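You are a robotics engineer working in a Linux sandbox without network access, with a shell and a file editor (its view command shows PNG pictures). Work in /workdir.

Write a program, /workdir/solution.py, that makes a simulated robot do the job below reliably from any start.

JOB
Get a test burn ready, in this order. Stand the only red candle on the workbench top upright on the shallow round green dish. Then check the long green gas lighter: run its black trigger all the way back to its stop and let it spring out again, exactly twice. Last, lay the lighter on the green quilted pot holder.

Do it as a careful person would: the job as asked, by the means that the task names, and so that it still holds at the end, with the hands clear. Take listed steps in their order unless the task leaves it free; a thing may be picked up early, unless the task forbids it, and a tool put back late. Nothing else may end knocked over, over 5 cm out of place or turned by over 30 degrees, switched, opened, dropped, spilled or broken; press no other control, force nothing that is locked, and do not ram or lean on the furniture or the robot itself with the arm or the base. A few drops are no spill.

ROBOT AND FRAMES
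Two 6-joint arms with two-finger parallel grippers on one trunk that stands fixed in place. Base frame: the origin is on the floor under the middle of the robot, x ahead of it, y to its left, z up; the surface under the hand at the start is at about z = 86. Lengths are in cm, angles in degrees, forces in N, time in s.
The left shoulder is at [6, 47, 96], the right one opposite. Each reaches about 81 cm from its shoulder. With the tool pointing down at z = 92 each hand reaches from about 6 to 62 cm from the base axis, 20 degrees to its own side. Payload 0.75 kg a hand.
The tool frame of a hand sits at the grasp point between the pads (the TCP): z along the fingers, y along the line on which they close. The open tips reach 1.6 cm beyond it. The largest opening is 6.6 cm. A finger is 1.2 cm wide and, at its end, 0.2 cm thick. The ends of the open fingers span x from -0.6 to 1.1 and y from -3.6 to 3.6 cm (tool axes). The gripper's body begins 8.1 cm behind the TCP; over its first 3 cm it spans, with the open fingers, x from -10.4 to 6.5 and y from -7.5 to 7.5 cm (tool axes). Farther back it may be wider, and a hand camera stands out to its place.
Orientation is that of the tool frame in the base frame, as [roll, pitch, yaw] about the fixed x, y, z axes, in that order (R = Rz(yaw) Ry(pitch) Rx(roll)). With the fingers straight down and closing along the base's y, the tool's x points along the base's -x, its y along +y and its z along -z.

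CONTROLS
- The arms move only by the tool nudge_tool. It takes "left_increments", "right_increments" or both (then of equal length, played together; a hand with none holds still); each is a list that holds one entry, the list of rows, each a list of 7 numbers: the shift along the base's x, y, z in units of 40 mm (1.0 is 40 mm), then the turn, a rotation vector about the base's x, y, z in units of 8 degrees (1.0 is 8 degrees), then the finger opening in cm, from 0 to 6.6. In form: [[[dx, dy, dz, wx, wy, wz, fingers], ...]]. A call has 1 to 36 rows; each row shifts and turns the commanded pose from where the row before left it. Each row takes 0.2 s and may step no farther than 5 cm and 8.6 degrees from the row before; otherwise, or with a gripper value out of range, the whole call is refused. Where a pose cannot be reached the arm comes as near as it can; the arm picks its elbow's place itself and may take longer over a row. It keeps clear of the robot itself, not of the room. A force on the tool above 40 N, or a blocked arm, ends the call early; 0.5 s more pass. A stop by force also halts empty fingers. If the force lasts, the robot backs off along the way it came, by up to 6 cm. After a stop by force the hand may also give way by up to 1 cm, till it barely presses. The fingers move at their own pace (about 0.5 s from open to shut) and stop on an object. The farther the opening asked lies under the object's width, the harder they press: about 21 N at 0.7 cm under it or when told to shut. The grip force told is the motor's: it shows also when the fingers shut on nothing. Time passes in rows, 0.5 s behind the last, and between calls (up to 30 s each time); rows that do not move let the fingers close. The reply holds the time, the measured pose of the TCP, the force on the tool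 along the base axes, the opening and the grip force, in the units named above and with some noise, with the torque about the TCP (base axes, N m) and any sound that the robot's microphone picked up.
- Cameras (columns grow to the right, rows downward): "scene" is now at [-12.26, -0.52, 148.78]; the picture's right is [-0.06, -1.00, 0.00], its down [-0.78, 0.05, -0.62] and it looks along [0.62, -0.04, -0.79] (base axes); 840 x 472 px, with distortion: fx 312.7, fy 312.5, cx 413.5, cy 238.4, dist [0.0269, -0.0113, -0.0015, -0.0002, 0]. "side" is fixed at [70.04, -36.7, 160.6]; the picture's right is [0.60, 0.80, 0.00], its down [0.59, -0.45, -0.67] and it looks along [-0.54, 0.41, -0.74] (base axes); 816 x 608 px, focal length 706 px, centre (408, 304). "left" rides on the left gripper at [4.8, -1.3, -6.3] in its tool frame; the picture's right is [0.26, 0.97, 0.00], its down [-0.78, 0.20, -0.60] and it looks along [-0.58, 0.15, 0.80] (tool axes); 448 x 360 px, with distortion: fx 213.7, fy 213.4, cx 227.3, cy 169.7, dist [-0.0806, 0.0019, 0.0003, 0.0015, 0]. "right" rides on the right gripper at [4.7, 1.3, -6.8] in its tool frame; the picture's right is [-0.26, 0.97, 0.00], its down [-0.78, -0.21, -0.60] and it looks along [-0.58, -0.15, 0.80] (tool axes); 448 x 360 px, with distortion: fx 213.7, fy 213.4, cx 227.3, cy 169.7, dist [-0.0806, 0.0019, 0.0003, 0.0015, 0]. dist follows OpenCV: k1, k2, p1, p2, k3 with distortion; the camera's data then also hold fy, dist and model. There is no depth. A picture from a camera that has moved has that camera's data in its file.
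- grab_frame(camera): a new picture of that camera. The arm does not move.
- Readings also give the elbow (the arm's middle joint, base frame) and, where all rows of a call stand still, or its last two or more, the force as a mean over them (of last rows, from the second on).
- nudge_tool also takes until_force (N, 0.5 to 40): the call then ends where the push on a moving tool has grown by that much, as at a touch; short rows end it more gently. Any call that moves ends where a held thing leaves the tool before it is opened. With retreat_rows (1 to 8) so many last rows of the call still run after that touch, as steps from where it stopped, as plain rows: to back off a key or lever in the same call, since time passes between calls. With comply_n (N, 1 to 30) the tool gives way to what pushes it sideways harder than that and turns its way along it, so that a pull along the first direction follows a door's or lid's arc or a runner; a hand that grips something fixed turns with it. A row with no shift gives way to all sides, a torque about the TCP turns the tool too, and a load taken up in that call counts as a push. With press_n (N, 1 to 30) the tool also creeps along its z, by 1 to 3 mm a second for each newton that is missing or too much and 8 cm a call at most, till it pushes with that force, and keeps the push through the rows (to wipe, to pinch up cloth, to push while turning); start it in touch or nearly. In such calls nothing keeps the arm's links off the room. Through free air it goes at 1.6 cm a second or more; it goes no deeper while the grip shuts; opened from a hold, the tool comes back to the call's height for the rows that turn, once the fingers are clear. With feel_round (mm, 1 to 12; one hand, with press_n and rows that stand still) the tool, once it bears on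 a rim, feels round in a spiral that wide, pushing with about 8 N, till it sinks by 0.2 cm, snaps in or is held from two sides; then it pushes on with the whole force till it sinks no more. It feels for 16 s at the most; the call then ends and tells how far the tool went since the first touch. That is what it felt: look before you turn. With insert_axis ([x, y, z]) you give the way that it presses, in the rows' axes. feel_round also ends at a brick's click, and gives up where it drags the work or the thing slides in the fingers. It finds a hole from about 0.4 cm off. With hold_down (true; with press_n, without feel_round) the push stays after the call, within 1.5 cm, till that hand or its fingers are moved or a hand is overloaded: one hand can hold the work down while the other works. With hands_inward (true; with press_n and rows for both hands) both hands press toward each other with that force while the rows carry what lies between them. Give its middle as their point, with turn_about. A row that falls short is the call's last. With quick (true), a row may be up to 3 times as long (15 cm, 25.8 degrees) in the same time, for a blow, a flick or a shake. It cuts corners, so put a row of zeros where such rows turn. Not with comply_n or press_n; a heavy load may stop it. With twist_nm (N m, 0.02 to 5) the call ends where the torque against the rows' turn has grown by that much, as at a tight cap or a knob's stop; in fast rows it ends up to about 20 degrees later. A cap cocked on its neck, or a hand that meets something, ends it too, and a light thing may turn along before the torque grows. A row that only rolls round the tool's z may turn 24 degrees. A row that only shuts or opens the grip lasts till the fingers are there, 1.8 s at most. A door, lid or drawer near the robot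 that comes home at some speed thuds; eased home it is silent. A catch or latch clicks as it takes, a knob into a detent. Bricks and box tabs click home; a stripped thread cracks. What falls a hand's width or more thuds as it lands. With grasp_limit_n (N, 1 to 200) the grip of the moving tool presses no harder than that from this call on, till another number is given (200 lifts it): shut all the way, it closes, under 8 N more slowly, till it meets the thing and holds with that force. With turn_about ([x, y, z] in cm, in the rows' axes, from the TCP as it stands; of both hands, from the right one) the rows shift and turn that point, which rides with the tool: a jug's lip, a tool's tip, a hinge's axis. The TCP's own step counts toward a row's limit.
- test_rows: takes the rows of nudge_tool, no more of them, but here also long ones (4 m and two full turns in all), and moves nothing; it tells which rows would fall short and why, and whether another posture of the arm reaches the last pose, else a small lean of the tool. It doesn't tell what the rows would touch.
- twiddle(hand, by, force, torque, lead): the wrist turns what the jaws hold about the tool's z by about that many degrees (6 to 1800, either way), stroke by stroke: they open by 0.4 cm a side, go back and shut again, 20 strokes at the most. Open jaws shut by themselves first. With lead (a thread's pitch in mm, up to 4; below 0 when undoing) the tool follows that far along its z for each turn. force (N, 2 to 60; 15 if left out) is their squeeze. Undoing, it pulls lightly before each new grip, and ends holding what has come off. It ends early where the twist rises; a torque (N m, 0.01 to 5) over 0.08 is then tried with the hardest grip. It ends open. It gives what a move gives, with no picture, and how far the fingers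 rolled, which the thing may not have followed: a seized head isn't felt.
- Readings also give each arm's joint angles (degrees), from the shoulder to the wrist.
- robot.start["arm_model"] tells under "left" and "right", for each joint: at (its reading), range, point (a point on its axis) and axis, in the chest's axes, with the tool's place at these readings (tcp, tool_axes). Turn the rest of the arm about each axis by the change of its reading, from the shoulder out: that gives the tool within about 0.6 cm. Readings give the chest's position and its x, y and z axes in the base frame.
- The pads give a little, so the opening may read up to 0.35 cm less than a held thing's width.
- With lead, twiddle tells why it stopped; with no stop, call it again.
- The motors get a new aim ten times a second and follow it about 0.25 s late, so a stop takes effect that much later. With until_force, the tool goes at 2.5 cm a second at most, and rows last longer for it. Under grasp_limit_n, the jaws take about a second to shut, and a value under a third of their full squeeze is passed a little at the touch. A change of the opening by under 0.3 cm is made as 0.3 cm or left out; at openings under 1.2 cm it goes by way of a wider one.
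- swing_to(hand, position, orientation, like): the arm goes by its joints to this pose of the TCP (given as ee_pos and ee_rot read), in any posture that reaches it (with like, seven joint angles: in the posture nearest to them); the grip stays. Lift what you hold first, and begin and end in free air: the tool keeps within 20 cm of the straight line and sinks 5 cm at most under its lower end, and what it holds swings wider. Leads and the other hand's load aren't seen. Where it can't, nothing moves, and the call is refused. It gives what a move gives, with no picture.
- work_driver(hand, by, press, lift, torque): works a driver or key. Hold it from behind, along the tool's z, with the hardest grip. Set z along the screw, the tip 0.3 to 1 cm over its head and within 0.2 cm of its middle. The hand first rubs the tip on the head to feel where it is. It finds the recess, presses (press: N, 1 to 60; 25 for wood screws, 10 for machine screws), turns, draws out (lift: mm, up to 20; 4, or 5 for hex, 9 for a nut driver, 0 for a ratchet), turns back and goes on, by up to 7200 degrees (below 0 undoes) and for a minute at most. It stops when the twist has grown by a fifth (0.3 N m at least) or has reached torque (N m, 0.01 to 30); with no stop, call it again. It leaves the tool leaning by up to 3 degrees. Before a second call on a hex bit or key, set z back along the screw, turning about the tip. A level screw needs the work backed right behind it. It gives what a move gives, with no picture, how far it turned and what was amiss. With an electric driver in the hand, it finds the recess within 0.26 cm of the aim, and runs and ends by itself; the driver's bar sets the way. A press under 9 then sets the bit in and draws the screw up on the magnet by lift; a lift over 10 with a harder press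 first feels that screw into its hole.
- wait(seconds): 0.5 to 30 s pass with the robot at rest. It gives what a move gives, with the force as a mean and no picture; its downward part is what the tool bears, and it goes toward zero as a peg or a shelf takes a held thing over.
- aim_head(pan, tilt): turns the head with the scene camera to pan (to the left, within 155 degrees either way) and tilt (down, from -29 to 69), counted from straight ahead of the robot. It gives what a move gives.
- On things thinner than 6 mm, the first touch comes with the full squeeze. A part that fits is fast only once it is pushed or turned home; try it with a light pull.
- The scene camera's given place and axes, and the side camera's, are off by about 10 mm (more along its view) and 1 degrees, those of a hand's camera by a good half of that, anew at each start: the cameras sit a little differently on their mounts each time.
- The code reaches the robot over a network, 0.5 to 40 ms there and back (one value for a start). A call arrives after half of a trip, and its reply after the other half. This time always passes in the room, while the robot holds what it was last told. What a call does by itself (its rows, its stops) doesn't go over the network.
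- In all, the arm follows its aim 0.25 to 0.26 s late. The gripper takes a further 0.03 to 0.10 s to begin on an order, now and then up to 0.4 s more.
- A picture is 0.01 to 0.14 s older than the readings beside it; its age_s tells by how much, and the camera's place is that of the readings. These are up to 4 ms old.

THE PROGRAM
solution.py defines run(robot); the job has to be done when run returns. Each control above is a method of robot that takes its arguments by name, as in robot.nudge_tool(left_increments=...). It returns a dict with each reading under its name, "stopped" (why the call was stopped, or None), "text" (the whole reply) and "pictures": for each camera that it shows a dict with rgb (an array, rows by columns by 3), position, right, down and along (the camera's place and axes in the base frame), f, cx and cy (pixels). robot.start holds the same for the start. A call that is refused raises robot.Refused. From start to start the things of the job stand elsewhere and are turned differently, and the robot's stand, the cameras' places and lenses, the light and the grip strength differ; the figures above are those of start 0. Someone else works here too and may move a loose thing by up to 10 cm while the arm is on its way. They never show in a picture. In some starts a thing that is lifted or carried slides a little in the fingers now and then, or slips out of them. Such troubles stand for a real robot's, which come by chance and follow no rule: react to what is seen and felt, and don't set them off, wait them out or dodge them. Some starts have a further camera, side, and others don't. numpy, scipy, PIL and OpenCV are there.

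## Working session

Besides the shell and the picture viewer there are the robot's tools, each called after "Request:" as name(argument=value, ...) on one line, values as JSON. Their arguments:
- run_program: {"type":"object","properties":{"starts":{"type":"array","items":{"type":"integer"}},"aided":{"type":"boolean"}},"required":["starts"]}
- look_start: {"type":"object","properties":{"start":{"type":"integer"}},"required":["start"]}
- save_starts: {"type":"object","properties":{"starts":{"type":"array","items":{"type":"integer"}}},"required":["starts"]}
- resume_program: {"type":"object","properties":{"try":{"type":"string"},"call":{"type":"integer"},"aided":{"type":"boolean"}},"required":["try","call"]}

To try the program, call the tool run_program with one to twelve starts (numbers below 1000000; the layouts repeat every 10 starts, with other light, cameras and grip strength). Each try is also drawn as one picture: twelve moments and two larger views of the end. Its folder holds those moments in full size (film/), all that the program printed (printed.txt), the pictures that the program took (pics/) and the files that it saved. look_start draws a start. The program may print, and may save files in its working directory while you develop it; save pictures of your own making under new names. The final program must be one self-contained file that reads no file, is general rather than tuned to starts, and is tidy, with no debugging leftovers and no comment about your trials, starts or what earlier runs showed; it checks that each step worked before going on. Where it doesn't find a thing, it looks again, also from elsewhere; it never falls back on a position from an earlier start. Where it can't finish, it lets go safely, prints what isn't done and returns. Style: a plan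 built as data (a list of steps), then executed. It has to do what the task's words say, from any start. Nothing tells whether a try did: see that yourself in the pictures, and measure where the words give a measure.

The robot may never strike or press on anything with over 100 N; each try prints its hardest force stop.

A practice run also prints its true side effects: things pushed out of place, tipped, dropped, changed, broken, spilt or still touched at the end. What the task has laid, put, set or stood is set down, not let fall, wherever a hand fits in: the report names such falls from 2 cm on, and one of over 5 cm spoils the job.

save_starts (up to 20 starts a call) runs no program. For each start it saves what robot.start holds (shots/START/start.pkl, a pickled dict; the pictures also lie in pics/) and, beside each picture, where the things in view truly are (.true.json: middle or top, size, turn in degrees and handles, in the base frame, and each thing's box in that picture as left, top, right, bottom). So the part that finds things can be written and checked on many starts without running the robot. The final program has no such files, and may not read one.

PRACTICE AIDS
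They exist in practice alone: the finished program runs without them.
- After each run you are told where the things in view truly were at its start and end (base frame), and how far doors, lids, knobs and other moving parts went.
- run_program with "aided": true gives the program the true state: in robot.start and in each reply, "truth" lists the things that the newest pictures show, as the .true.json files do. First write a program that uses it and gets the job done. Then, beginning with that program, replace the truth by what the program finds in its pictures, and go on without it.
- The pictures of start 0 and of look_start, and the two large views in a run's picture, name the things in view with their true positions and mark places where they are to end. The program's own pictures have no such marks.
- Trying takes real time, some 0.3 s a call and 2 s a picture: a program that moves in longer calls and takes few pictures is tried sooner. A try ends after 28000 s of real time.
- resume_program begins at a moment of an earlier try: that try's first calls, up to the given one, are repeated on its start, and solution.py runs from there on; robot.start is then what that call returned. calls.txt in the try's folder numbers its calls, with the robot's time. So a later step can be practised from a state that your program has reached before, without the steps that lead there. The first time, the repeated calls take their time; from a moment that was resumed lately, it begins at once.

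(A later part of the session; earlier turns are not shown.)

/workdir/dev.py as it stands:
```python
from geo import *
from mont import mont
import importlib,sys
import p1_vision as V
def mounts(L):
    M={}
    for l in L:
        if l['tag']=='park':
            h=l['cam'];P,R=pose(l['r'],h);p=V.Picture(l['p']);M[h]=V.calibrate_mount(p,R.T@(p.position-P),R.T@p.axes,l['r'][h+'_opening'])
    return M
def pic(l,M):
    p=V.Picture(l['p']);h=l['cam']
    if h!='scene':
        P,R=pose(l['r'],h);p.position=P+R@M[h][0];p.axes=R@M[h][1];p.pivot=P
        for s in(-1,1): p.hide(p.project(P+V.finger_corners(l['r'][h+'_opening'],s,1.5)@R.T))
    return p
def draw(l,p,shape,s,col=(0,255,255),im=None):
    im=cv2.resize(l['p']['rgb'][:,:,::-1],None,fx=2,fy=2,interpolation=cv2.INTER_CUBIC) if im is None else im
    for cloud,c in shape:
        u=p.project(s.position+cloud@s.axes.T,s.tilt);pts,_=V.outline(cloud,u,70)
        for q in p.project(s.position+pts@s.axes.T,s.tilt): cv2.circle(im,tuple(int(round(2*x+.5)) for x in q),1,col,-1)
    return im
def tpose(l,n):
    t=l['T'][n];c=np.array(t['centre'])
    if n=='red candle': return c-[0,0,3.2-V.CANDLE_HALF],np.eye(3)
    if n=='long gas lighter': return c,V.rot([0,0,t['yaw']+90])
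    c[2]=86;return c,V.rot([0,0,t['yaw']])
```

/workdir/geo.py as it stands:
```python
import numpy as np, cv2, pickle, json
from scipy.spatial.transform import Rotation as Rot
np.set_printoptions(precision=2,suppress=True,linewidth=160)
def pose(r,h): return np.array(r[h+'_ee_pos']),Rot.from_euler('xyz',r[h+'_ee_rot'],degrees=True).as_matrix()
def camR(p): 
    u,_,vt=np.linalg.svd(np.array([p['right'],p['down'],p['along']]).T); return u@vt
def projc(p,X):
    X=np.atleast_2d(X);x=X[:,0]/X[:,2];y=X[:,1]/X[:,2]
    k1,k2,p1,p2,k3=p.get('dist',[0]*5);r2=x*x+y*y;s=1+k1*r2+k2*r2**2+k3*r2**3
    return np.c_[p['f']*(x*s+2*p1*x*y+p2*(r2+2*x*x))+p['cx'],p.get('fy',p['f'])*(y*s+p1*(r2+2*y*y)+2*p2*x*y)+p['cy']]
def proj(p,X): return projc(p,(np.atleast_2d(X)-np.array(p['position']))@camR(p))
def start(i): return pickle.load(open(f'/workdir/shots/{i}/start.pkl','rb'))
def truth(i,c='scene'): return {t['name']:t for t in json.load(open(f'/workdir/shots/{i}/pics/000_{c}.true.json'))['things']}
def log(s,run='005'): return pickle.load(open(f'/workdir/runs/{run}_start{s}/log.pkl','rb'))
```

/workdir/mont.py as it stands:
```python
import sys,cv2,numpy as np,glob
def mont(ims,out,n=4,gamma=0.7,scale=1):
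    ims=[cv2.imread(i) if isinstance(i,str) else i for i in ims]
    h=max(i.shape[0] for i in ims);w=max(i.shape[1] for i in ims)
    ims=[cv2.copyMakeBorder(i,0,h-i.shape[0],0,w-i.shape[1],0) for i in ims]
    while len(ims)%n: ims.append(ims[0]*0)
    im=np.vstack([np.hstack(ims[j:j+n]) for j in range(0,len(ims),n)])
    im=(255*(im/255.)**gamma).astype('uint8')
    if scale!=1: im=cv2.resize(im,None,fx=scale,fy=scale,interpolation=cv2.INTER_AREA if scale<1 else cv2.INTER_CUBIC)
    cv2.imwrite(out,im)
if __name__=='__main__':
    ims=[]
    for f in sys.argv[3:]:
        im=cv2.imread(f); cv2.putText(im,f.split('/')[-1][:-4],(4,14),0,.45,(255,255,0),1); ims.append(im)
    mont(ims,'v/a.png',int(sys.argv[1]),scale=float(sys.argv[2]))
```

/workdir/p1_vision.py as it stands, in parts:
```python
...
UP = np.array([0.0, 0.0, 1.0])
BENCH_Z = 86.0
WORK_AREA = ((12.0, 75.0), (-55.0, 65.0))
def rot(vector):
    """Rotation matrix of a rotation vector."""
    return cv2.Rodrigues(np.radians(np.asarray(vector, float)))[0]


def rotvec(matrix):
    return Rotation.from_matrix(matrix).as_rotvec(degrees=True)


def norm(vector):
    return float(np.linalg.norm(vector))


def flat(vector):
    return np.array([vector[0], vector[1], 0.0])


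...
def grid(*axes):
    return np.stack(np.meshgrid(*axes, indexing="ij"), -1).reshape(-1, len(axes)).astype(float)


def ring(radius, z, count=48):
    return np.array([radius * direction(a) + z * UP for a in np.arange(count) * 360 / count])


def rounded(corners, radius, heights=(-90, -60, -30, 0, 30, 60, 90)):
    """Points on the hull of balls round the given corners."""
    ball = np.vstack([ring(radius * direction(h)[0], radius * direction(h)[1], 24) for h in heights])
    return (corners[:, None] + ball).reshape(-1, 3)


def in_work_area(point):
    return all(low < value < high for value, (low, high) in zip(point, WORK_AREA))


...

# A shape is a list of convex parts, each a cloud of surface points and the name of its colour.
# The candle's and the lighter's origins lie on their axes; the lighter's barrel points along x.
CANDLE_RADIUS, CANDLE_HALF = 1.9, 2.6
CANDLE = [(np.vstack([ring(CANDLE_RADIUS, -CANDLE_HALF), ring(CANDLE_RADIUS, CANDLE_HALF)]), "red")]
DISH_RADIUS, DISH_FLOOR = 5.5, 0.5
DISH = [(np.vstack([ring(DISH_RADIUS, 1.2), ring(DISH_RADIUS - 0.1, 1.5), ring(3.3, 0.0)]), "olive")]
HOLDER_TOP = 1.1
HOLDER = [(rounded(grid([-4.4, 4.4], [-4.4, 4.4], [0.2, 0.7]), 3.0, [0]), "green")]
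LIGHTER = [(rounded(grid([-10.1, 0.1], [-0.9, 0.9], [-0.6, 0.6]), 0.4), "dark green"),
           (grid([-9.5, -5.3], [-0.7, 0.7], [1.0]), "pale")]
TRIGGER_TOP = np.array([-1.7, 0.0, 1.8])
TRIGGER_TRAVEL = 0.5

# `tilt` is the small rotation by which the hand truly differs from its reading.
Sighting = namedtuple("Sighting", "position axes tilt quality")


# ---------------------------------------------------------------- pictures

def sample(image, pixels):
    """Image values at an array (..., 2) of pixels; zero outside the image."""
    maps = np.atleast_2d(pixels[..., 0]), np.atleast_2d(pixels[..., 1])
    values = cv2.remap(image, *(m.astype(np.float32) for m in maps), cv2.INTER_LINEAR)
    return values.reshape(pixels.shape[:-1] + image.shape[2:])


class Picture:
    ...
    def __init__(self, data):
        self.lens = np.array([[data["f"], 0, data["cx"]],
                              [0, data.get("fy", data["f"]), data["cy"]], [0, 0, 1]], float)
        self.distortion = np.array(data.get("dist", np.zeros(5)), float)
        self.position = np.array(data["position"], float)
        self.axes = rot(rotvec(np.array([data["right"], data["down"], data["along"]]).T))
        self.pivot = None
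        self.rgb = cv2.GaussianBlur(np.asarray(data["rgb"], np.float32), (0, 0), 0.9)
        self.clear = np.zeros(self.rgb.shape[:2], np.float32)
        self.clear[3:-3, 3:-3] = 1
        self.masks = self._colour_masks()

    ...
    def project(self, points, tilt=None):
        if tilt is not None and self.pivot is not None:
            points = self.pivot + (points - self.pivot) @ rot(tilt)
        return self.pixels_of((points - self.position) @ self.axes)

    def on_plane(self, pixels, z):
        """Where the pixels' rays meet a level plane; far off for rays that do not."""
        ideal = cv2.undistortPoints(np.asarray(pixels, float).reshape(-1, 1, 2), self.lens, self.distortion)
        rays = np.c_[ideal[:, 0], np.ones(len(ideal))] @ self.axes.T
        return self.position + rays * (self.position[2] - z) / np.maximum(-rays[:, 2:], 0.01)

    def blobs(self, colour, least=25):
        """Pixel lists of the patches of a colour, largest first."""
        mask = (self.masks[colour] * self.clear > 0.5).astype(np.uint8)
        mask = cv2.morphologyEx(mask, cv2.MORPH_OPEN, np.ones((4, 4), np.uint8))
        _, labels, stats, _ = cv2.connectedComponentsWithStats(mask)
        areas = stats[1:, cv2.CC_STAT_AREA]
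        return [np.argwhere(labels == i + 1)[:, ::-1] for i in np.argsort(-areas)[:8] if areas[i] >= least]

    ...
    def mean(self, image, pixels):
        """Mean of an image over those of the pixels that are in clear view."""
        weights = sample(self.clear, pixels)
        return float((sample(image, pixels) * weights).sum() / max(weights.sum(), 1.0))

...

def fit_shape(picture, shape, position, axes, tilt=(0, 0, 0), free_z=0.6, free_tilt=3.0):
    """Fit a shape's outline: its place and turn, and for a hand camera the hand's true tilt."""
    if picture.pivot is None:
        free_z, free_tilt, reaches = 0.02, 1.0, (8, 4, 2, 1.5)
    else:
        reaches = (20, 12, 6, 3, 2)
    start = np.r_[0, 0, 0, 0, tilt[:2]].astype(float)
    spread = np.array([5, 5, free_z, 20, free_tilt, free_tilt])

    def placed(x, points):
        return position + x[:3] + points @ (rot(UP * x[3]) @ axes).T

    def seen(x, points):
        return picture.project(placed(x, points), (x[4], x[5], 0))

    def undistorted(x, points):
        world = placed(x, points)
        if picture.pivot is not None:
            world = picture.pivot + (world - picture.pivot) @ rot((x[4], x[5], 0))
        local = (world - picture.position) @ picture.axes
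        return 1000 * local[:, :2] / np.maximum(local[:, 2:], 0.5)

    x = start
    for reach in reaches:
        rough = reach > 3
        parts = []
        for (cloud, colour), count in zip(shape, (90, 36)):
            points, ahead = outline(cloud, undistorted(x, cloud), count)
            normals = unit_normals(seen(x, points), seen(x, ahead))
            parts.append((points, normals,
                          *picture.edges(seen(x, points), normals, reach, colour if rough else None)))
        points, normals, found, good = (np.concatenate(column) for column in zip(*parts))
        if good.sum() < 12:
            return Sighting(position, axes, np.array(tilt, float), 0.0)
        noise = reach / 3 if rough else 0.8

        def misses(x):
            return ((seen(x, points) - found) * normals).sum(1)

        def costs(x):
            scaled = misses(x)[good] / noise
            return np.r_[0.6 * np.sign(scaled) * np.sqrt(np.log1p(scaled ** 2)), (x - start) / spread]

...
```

Request:
resume_program(try="005_start7", call=70, aided=true)

```text
start 7: the program ran to its end; ended at 88 s after 17 calls; force stops 0; side effects: lighter key is still touched; picture: runs/006_start7/film.png
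truly, at the start (base frame, cm): red candle middle [48.3, -2.6, 89.2], turned 32.0 degrees; candle dish middle [34.7, -17.4, 86.8], turned -122.0 degrees; lighter trigger middle [32.7, 2.1, 88.4], slid to -0.0 (shut 0.0, open 0.5); long gas lighter middle [32.2, 3.7, 87.0], turned 18.0 degrees; pot holder middle [44.2, 42.4, 86.6], turned -3.0 degrees; kitchen scale tare button middle [54.1, -23.0, 87.9], slid to -0.0 (shut 0.0, open 0.2); wicked tealight cup middle [56.5, 10.5, 87.3], turned -90.0 degrees; wicked tealight cup middle [56.9, 4.7, 87.3], turned -90.0 degrees; nail middle [57.7, 25.2, 90.2], turned -90.0 degrees; second mould cavity middle [57.7, 25.2, 87.1], slid to -0.0 (shut 0.0, open 0.0); nail middle [57.7, 30.8, 90.2], turned -90.0 degrees; packing drawer middle [48.2, 9.9, 73.1], slid to 0.0 (shut 0.0, open 38.0); first mould cavity middle [57.7, 30.8, 87.1], slid to -0.0 (shut 0.0, open 0.0); silicone candle mould middle [60.5, 28.0, 89.4], turned -90.0 degrees; wicked tealight cup middle [62.7, 10.5, 87.3], turned -90.0 degrees; kitchen scale middle [63.0, -18.0, 86.9], turned -93.0 degrees
truly, at the end (base frame, cm): red candle middle [34.9, -17.0, 89.7], turned 32.0 degrees; candle dish middle [34.7, -17.4, 86.8], turned -122.0 degrees; lighter trigger middle [32.8, 2.0, 88.4], slid to -0.0 (shut 0.0, open 0.5); long gas lighter middle [32.3, 3.6, 87.0], turned 18.0 degrees; pot holder middle [44.2, 42.4, 86.6], turned -3.0 degrees; wicked tealight cup middle [56.9, 4.7, 87.3], turned -90.0 degrees; packing drawer middle [48.2, 9.9, 73.1], slid to 0.0 (shut 0.0, open 38.0); wicked tealight cup middle [56.5, 10.5, 87.3], turned -90.0 degrees; wicked tealight cup middle [63.1, 4.7, 87.3], turned -90.0 degrees; wicked tealight cup middle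 [62.7, 10.5, 87.3], turned -90.0 degrees; kitchen scale tare button middle [54.1, -23.0, 87.9], slid to -0.0 (shut 0.0, open 0.2); nail middle [57.7, 25.2, 90.2], turned -90.0 degrees; second mould cavity middle [57.7, 25.2, 87.1], slid to -0.0 (shut 0.0, open 0.0); kitchen scale middle [63.0, -18.0, 86.9], turned -93.0 degrees; silicone candle mould middle [60.5, 28.0, 89.4], turned -90.0 degrees; nail middle [57.7, 30.8, 90.2], turned -90.0 degrees
truly, parts that move: lighter trigger slides from 0 (shut) to 5 (open) mm: -0 at the start, -0 to 5 on the way, -0 at the end; kitchen scale tare button slides from 0 (shut) to 2 (open) mm: -0 at the start, -0 to -0 on the way, -0 at the end; second mould cavity slides from 0 (shut) to 0 (open) mm: -0 at the start, -0 to -0 on the way, -0 at the end; packing drawer slides from 0 (shut) to 380 (open) mm: 0 at the start, 0 to 0 on the way, 0 at the end; first mould cavity slides from 0 (shut) to 0 (open) mm: -0 at the start, -0 to -0 on the way, -0 at the end; tool drawer slides from 0 (shut) to 380 (open) mm: 0 at the start, 0 to 0 on the way, 0 at the end
dn 60.9 [32.75, 1.97, 90.77] [178.9, 3.5, 107.9] [1.8, -3.8, 5.3] None -0.0 [32.7, 2.1, 88.4]  []
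p8 63.0 [32.79, 1.88, 90.48] [178.8, 4.0, 107.9] [4.4, -5.3, 13.1] [4.42, -6.0, 12.24] 0.19 [32.8, 2.0, 88.2]  []
  w 64.5 [32.8, 1.87, 90.48] [178.8, 4.1, 107.9] [5.4, -8.2, 12.7] [4.96, -7.14, 13.04] 0.19 [32.8, 1.9, 88.2]  []
  w 66.0 [32.81, 1.86, 90.48] [178.8, 4.1, 107.9] [5.5, -7.9, 12.5] [5.64, -8.53, 12.91] 0.19 [32.8, 1.9, 88.2]  []
p12 68.1 [32.82, 1.75, 90.36] [178.7, 4.4, 107.9] [4.9, -8.2, 17.0] [5.49, -8.51, 16.22] 0.31 [32.8, 1.9, 88.1]  ['heard: click']
  w 69.6 [32.84, 1.72, 90.36] [178.7, 4.5, 107.9] [5.3, -8.6, 16.5] [5.13, -8.13, 17.12] 0.31 [32.9, 1.8, 88.1]  []
  w 71.1 [32.85, 1.7, 90.36] [178.7, 4.6, 107.9] [5.4, -8.6, 15.4] [5.2, -8.03, 16.36] 0.31 [32.9, 1.8, 88.1]  []
p16 73.2 [32.9, 1.68, 90.2] [178.5, 5.1, 107.9] [6.5, -9.8, 20.5] [6.47, -10.05, 19.64] 0.46 [32.9, 1.8, 87.9]  []
  w 74.7 [32.92, 1.65, 90.2] [178.5, 5.2, 107.9] [6.5, -9.5, 20.7] [6.31, -10.17, 20.67] 0.46 [32.9, 1.7, 87.9]  []
  w 76.2 [32.93, 1.64, 90.21] [178.5, 5.3, 107.9] [6.6, -9.9, 19.6] [6.46, -10.02, 20.38] 0.46 [32.9, 1.7, 87.9]  []
p20 78.3 [32.96, 1.58, 90.16] [178.4, 5.7, 107.8] [5.9, -9.1, 25.0] [5.13, -8.07, 23.69] 0.5 [33.0, 1.6, 87.9]  []
  w 79.8 [32.98, 1.54, 90.16] [178.4, 5.8, 107.8] [5.6, -9.7, 23.8] [6.36, -9.21, 24.48] 0.5 [33.0, 1.6, 87.9]  []
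  w 81.3 [32.98, 1.53, 90.16] [178.3, 5.9, 107.8] [7.1, -8.4, 23.7] [6.08, -8.97, 23.92] 0.5 [33.0, 1.6, 87.9]  []
p24 83.4 [33.05, 1.44, 90.16] [178.2, 6.3, 107.8] [3.8, -5.8, 29.3] [5.27, -8.11, 28.4] 0.5 [33.1, 1.5, 87.9]  []
  w 84.9 [33.08, 1.39, 90.16] [178.2, 6.5, 107.8] [4.2, -6.7, 27.2] [4.29, -7.05, 28.15] 0.5 [33.1, 1.4, 87.9]  []
  w 86.4 [33.1, 1.35, 90.16] [178.2, 6.6, 107.8] [4.3, -6.4, 26.7] [4.54, -6.57, 26.95] 0.5 [33.1, 1.4, 87.9]  []
up 87.9 [32.77, 1.94, 90.68] [178.7, 4.1, 107.9] [-8.3, 16.6, 1.5] None -0.0 [32.8, 2.0, 88.4]  []
```

```bash
cd /workdir && cat > t3.py <<'E'
from dev import *
ims=[]
for s in (0,1,4):
    L,M,A=log(s)
    ls=[l for l in L if l['tag'] in('candle','held','placed') and l['cam']!='scene']
    ims+=[ls[i]['p']['rgb'][:,:,::-1] for i in (0,2,4,6,7,11)]
mont(ims,'v/a.png',6,gamma=.6,scale=.65)
print(A['left'])
E
python3 t3.py
```

```text
{'at': [60.17, 16.1, 0.0, 60.91, 0.03, 103.77, 60.05], 'range': [[-175.0, 175.0], [-104.0, 70.0], [0.0, 0.0], [2.0, 178.0], [-175.0, 175.0], [-105.0, 126.0], [-175.0, 175.0]], 'point': [[6.0, 47.0, -4.81], [6.0, 47.0, 0.0], [6.0, 47.0, 0.0], [12.98, 34.82, 27.17], [22.68, 17.91, 31.67], [27.52, 9.46, 33.91], [27.45, 9.58, 23.44]], 'axis': [[0.0, 0.0, -1.0], [0.8675, 0.4974, 0.0], [0.0, 0.0, 0.0], [0.8675, 0.4974, 0.0], [-0.4846, 0.8454, -0.2247], [0.8676, 0.4973, -0.0005], [0.0072, -0.0116, 0.9999]], 'slides': [False, False, False, False, False, False, False], 'tcp': [27.38, 9.69, 13.94], 'tool_axes': [[-1.0, 0.0016, 0.0065], [0.0016, 0.9999, 0.0116], [-0.0064, 0.0116, -0.9999]]}
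```

View /workdir/v/a.png

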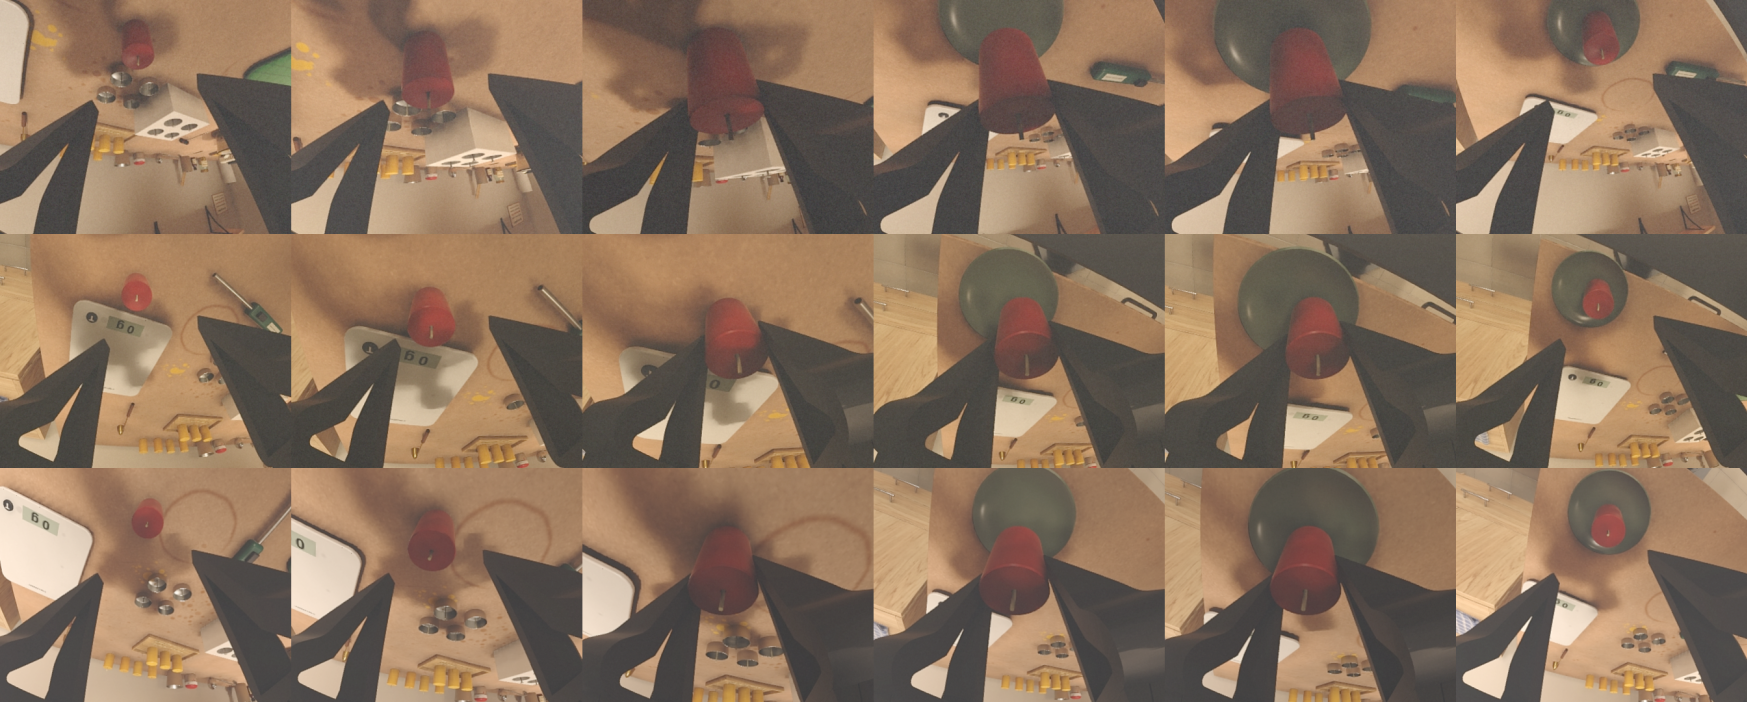

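```bash
cd /workdir && cat > t3.py <<'E'
from dev import *
ims=[]
for s in (0,1,4,9):
    L,M,A=log(s)
    ls=[l for l in L if l['tag'] in('lighter','shut','lheld','lplaced') and l['cam']!='scene']
    ims+=[ls[i]['p']['rgb'][:,:,::-1] for i in (0,2,4,8,11,12)]
mont(ims,'v/a.png',6,gamma=.6,scale=.65)
E
python3 t3.py; grep -h "long gas" runs/005_start*/out.txt | cut -c1-130 | head -8
```

```text
{'name': 'long gas lighter', 'centre': [25.2, 2.1, 90.1], 'size': [2.6, 21.0, 2.0], 'yaw': 20.0, 'tilt': 2, 'foot_top_z': [88.7, 9
{'name': 'long gas lighter', 'centre': [28.1, 34.0, 92.2], 'size': [2.6, 21.0, 2.0], 'yaw': 58.0, 'tilt': 2, 'foot_top_z': [90.8, 
{'name': 'long gas lighter', 'centre': [32.5, -3.5, 89.8], 'size': [2.6, 21.0, 2.0], 'yaw': 166.0, 'tilt': 3, 'foot_top_z': [88.4,
{'name': 'long gas lighter', 'centre': [34.5, 26.4, 92.3], 'size': [2.6, 21.0, 2.0], 'yaw': -166.0, 'tilt': 4, 'foot_top_z': [91.0
{'name': 'long gas lighter', 'centre': [29.9, 11.4, 90.2], 'size': [2.6, 21.0, 2.0], 'yaw': -148.0, 'tilt': 2, 'foot_top_z': [88.8
{'name': 'long gas lighter', 'centre': [36.2, 41.5, 92.2], 'size': [2.6, 21.0, 2.0], 'yaw': -102.0, 'tilt': 1, 'foot_top_z': [91.0
{'name': 'long gas lighter', 'centre': [36.8, 1.5, 89.9], 'size': [2.6, 21.0, 2.0], 'yaw': 3.0, 'tilt': 2, 'foot_top_z': [88.5, 91
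{'name': 'long gas lighter', 'centre': [37.0, 45.3, 92.5], 'size': [2.6, 21.0, 2.0], 'yaw': 53.0, 'tilt': 2, 'foot_top_z': [91.2, 
```

View /workdir/v/a.png

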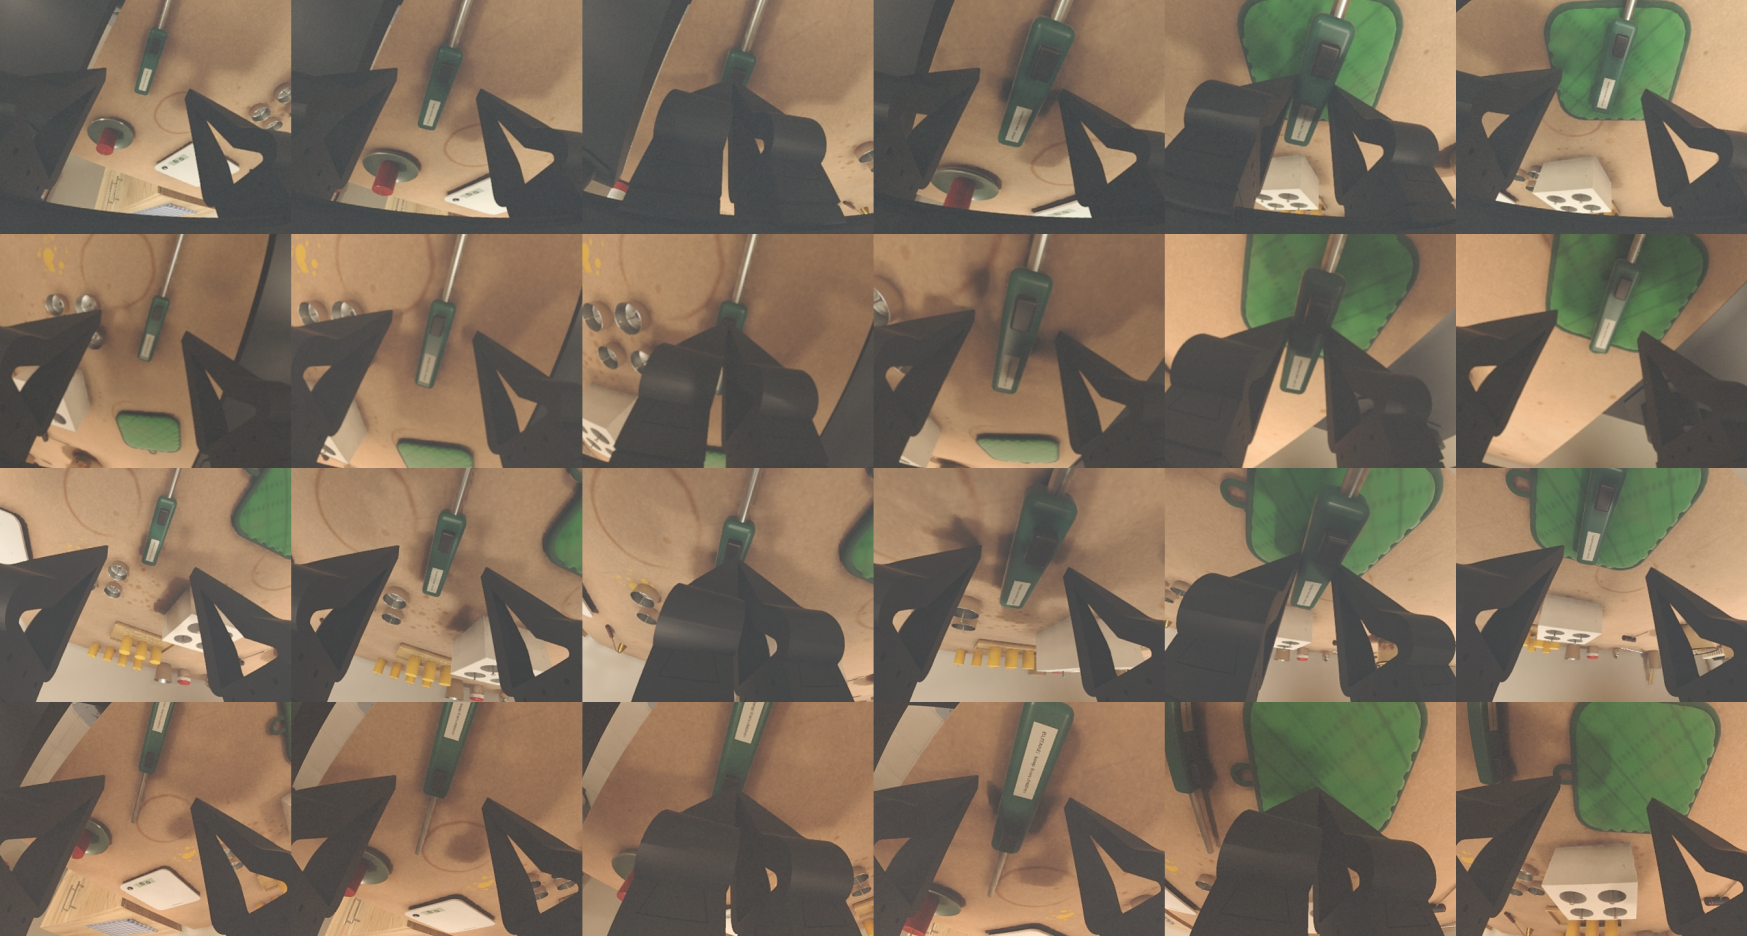

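```bash
cd /workdir && python3 - <<'E'
s=open('p1_vision.py').read()
a=s.index('# A shape is a list');b=s.index('# ---------------------------------------------------------------- pictures')
s=s[:a]+'''# A shape is a list of convex parts, each a cloud of surface points and the name of its colour.
# The candle's wick points along its z; the lighter's barrel points along its x.
CANDLE_RADIUS, CANDLE_HALF = 1.9, 2.6
CANDLE = [(np.vstack([ring(CANDLE_RADIUS, -CANDLE_HALF), ring(CANDLE_RADIUS, CANDLE_HALF)]), "red")]
DISH_RADIUS, DISH_FLOOR = 5.5, 0.5
DISH = [(np.vstack([ring(DISH_RADIUS, 1.25), ring(DISH_RADIUS - 0.1, 1.5), ring(3.3, 0.0)]), "olive")]
HOLDER_HALF, HOLDER_TOP = 7.4, 1.1
HOLDER = [(rounded(grid([-4.3, 4.3], [-4.3, 4.3], [0.2, 0.7]), HOLDER_HALF - 4.3, [0]), "green")]
LIGHTER = [(rounded(grid([-4.95, 4.95], [-0.7, 0.7], [-0.43, 0.43]), 0.57), "dark green"),
           (grid([-4.4, -0.32], [-0.62, 0.62], [1.0]), "pale")]
TRIGGER_TOP = np.array([3.33, 0.0, 1.8])
TRIGGER_TRAVEL = 0.5

# `tilt` is the small rotation by which the hand truly differs from its reading.
Sighting = namedtuple("Sighting", "position axes tilt quality")


'''+s[b:]
s=s.replace('''        self.pivot = None
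''','''        self.pivot, self.tilt = None, np.zeros(3)
''')
s=s.replace("def fit_shape(picture, shape, position, axes, tilt=(0, 0, 0), free_z=0.6, free_tilt=3.0):","def fit_shape(picture, shape, position, axes, free_z=0.6, free_tilt=3.0):")
s=s.replace("    start = np.r_[0, 0, 0, 0, tilt[:2]].astype(float)\n","")
s=s.replace("    x = start\n","    x = np.zeros(6)\n").replace("(x - start) / spread","x / spread").replace("np.array(tilt, float), 0.0)","np.zeros(3), 0.0)")
s=s.replace("self.pivot, self.tilt = None, np.zeros(3)","self.pivot = None")
s+='''

def match_flat(picture, colour, z, half, corner, yaws, count):
    """Likely places and yaws of a rounded rectangle of a colour, in a view from above."""
    cell = 0.4
    xs, ys = (np.arange(low, high, cell) for low, high in WORK_AREA)
    places = grid(xs, ys, [z]).reshape(len(xs), len(ys), 3)
    pixels = picture.project(places)
    clear = sample(picture.clear, pixels) * ((places - picture.position) @ picture.axes[:, 2] > 2)
    shown = sample(picture.masks[colour], pixels) * clear
    span = np.arange(-28, 29) * cell
    scores = []
    for yaw in yaws:
        beyond = np.abs(grid(span, span, [0]) @ rot(UP * yaw))[:, :2] - half + corner
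        gap = (np.linalg.norm(np.maximum(beyond, 0), axis=1) - corner).reshape(len(span), -1)
        inside, around = (m.astype(np.float32) / m.sum() for m in (gap < 0, (gap > 0.6) & (gap < 2)))
        scores.append(cv2.filter2D(1.25 * shown - 0.25 * clear, -1, inside, borderType=cv2.BORDER_CONSTANT)
                      - cv2.filter2D(shown, -1, around, borderType=cv2.BORDER_CONSTANT))
    scores, matches = np.array(scores), []
    while len(matches) < count and scores.max() > 0.15:
        k, i, j = np.unravel_index(scores.argmax(), scores.shape)
        matches.append((flat(places[i, j]), yaws[k]))
        scores[:, np.linalg.norm(places - places[i, j], axis=2) < 3] = 0
    return matches


def best_of(sightings, least):
    return max((s for s in sightings if s.quality >= least), key=lambda s: s.quality, default=None)


def rod_contrast(picture, sighting, axis, along, aside):
    """How clearly a thin rod shows against what lies on both sides of it."""
    line = sighting.position + np.outer(along, axis)
    across = np.cross(axis, sighting.position - picture.position)
    left, middle, right = (picture.project(line + k * aside * across / norm(across), sighting.tilt)
                           for k in (-1, 0, 1))
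    light = np.log(picture.rgb + 10)
    differences = [np.linalg.norm(sample(light, middle) - sample(light, side), axis=1) for side in (left, right)]
    return picture_weighted(picture, np.minimum(*differences), middle)


def picture_weighted(picture, values, pixels):
    weights = sample(picture.clear, pixels)
    return float((values * weights).sum() / max(weights.sum(), 3.0))


def find_dish(picture):
    matches = match_flat(picture, "olive", BENCH_Z + 1.3, DISH_RADIUS, DISH_RADIUS, [0], 2)
    return best_of((fit_shape(picture, DISH, place + BENCH_Z * UP, np.eye(3)) for place, _ in matches), 0.5)


def find_holder(picture):
    matches = match_flat(picture, "green", BENCH_Z + 0.6, HOLDER_HALF, 3.0, range(0, 90, 10), 1)
    return best_of((fit_shape(picture, HOLDER, place + BENCH_Z * UP, rot(UP * yaw)) for place, yaw in matches), 0.4)


def find_lighter(picture):
    """The lighter, label up or rolled over; its label or else its barrel tells the ends apart."""
    sightings = []
    for place, yaw in match_flat(picture, "dark green", BENCH_Z + 1.5, (5.5, 1.3), 0.5, range(0, 180, 6), 4):
        body = fit_shape(picture, LIGHTER[:1], place + (BENCH_Z + 1.0) * UP, rot(UP * yaw))
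        ends = [body.axes, rot(UP * 180) @ body.axes]
        label = grid(np.linspace(-4, -0.7, 12), [-0.3, 0.3], [1.0])
        shine = [picture.mean(np.log(picture.value + 8), picture.project(body.position + label @ axes.T, body.tilt))
                 for axes in ends]
        barrel = [rod_contrast(picture, body, axes[:, 0], np.linspace(6.2, 14, 20), 1.0) for axes in ends]
        axes = ends[int(np.argmax(np.add(shine, barrel)))]
        if picture.mean(picture.masks["pale"], picture.project(body.position + label @ axes.T, body.tilt)) > 0.3:
            sightings.append(fit_shape(picture, LIGHTER, body.position, axes))
        else:
            sightings.append(fit_shape(picture, LIGHTER[:1], place + (BENCH_Z + 1.3) * UP, axes @ rot((90, 0, 0))))
            sightings.append(body._replace(axes=axes @ rot((180, 0, 0))))
        if sightings[-1].quality > 0.85:
            break
    return best_of(sightings, 0.55)


def find_candle(picture):
    """The candle, standing or lying; a lying one has its z towards the wick."""
    standing, lying = [], []
    for blob in picture.blobs("red"):
        middle = picture.on_plane(blob.mean(0), BENCH_Z + CANDLE_HALF)[0]
        hull = cv2.convexHull(picture.project(middle + CANDLE[0][0]).astype(np.float32))
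        if not in_work_area(middle) or not 0.4 < len(blob) / cv2.contourArea(hull) < 1.8:
            continue
        standing.append(fit_shape(picture, CANDLE, middle, np.eye(3)))
        if standing[-1].quality < 0.9:
            middle = picture.on_plane(blob.mean(0), BENCH_Z + CANDLE_RADIUS)[0]
            lying += [fit_shape(picture, CANDLE, middle, rot(UP * yaw) @ rot((0, 90, 0)))
                      for yaw in range(0, 180, 30)]
    upright = best_of(standing, 0.5)
    fallen = best_of(lying, upright.quality + 0.1 if upright else 0.5)
    if fallen is None:
        return upright
    wick = CANDLE_HALF + np.linspace(0.3, 1.0, 8)
    ends = [fallen.axes, rot(UP * 180) @ fallen.axes]
    return fallen._replace(axes=max(ends, key=lambda axes: rod_contrast(picture, fallen, axes[:, 2], wick, 0.4)))
'''
open('p1_vision.py','w').write(s)
d=open('dev.py').read()
d=d.replace("return c,V.rot([0,0,t['yaw']+90])","R=V.rot([0,0,t['yaw']+90]);return c-5.055*R[:,0],R")
open('dev.py','w').write(d)
E
cat > t4.py <<'E'
from dev import *
import time
from multiprocessing import Pool
F={'red candle':V.find_candle,'candle dish':V.find_dish,'pot holder':V.find_holder,'long gas lighter':V.find_lighter}
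def job(s):
    cv2.setNumThreads(1)
    L,_,_=log(s);M=mounts(L);out=[]
    for i,l in enumerate(L):
        if l['cam']=='scene': names=list(F) if l['tag'] in('survey','end') else []
        else: names={'candle':['red candle'],'placed':['red candle','candle dish'],'lighter':['long gas lighter'],'lplaced':['long gas lighter','pot holder']}.get(l['tag'],[])
        for n in names:
            p=pic(l,M);t=time.time();r=F[n](p);t=time.time()-t;c,R=tpose(l,n)
            if r is None: out.append((s,i,l['tag'],l['cam'],n,0,99,0,t));continue
            a=np.linalg.norm(V.rotvec(r.axes@R.T)) if 'light' in n else np.degrees(np.arccos(np.clip(r.axes[2,2],-1,1)))
            out.append((s,i,l['tag'],l['cam'],n,round(r.quality,2),round(V.norm(r.position-c),1),round(a),t))
    return out
if __name__=='__main__':
    R=sum(Pool(8).map(job,range(10)),[])
    for k in sorted({r[2:5] for r in R}):
        x=[r for r in R if r[2:5]==k];q=np.array([r[5:] for r in x],float)
        print(k,len(x),'q min/med',q[:,0].min(),np.median(q[:,0]),'err med',np.median(q[:,1]),'t %.2f'%q[:,3].max(),[(r[0],r[1],*map(float,r[5:8])) for r in x if r[6]>2.5 or r[7]>12])
E
nproc; python3 t4.py
```

```text
2
('candle', 'right', 'red candle') 40 q min/med 0.71 0.9 err med 0.6 t 1.54 []
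('end', 'scene', 'candle dish') 10 q min/med 0.56 0.86 err med 1.45 t 0.17 [(2, 33, 0.86, 3.4, 0.0), (3, 33, 0.73, 4.0, 0.0), (4, 33, 0.82, 3.1, 0.0)]
('end', 'scene', 'long gas lighter') 10 q min/med 0.62 0.765 err med 1.95 t 1.83 [(2, 33, 0.77, 1.9, 90.0), (3, 33, 0.79, 5.2, 180.0), (4, 33, 0.62, 4.2, 180.0), (7, 33, 0.7, 0.9, 90.0), (8, 33, 0.81, 1.3, 90.0), (9, 33, 0.98, 10.8, 164.0)]
('end', 'scene', 'pot holder') 10 q min/med 0.54 0.73 err med 2.05 t 0.39 [(3, 33, 0.54, 4.6, 0.0), (4, 33, 0.59, 3.0, 0.0), (5, 33, 0.74, 3.5, 0.0)]
('end', 'scene', 'red candle') 10 q min/med 0.92 0.97 err med 1.7999999999999998 t 0.14 [(2, 33, 1.0, 3.0, 0.0), (3, 33, 0.99, 4.3, 0.0), (4, 33, 0.96, 3.5, 0.0)]
('lighter', 'left', 'long gas lighter') 80 q min/med 0.56 0.99 err med 0.6499999999999999 t 2.37 [(1, 18, 0.56, 28.6, 180.0), (1, 19, 0.61, 26.4, 93.0), (1, 20, 0.66, 26.0, 180.0), (1, 21, 0.69, 22.5, 180.0), (1, 24, 0.69, 24.7, 180.0), (1, 25, 0.67, 19.1, 128.0), (1, 26, 0.57, 19.2, 180.0), (1, 27, 0.62, 18.5, 112.0), (8, 27, 0.88, 5.2, 180.0)]
('lplaced', 'left', 'long gas lighter') 10 q min/med 0.0 0.71 err med 0.55 t 2.37 [(3, 32, 0.0, 99.0, 0.0), (9, 32, 0.0, 99.0, 0.0)]
('lplaced', 'left', 'pot holder') 10 q min/med 0.67 0.845 err med 1.5 t 0.42 []
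('placed', 'right', 'candle dish') 30 q min/med 0.0 0.795 err med 0.75 t 0.47 [(3, 14, 0.0, 99.0, 0.0), (8, 14, 0.69, 24.4, 0.0), (9, 14, 0.0, 99.0, 0.0)]
('placed', 'right', 'red candle') 30 q min/med 0.77 0.915 err med 0.6 t 1.52 []
('survey', 'scene', 'candle dish') 20 q min/med 0.6 0.88 err med 1.5 t 0.34 [(2, 0, 0.84, 3.5, 0.0), (2, 17, 0.86, 3.4, 0.0), (3, 0, 0.73, 4.1, 0.0), (3, 17, 0.73, 4.1, 0.0), (4, 0, 0.69, 2.6, 0.0), (4, 17, 0.84, 3.1, 0.0)]
('survey', 'scene', 'long gas lighter') 20 q min/med 0.7 0.935 err med 1.35 t 1.83 [(3, 0, 1.0, 4.2, 0.0), (3, 17, 1.0, 4.2, 1.0), (4, 0, 0.7, 2.1, 180.0), (4, 17, 0.71, 2.1, 180.0)]
('survey', 'scene', 'pot holder') 20 q min/med 0.54 0.675 err med 2.05 t 0.39 [(3, 0, 0.67, 4.7, 0.0), (3, 17, 0.6, 4.7, 0.0), (4, 0, 0.64, 3.1, 0.0), (4, 17, 0.63, 3.1, 0.0), (5, 0, 0.88, 3.6, 0.0), (5, 17, 0.91, 3.6, 0.0)]
('survey', 'scene', 'red candle') 20 q min/med 0.91 0.985 err med 1.7999999999999998 t 0.17 [(2, 0, 1.0, 3.0, 0.0), (2, 17, 1.0, 3.0, 0.0), (3, 0, 0.93, 4.9, 0.0), (3, 17, 0.98, 4.3, 0.0), (4, 0, 0.92, 3.3, 0.0), (4, 17, 0.94, 3.5, 0.0), (5, 0, 0.92, 3.1, 0.0)]
```

```bash
cd /workdir && cat > t5.py <<'E'
from dev import *
ims=[]
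cases=eval(sys.argv[1])
for c in cases:
    s,i=c[:2]
    L,_,_=log(s,*c[2:]);M=mounts(L);l=L[i];p=pic(l,M)
    m=np.dstack([p.masks['pale'],p.masks['dark green'],p.masks['vivid green']])*255*(0.3+.7*p.clear[...,None])+40*(1-p.clear[...,None])
    a=l['p']['rgb'][:,:,::-1];m=m.astype('uint8')
    if l['cam']=='scene':
        u=p.project(tpose(l,'long gas lighter')[0]).astype(int);f=lambda x:cv2.resize(x[u[1]-60:u[1]+60,u[0]-75:u[0]+74],None,fx=3,fy=3);a=f(a);m=f(m)
    ims+=[a,m]
mont(ims,'v/a.png',6,gamma=.7,scale=.65)
E
python3 t5.py "[(1,18),(1,21),(1,27),(8,27),(3,32),(9,32),(4,0),(3,33),(8,33)]"
```

```text
(no output)
```

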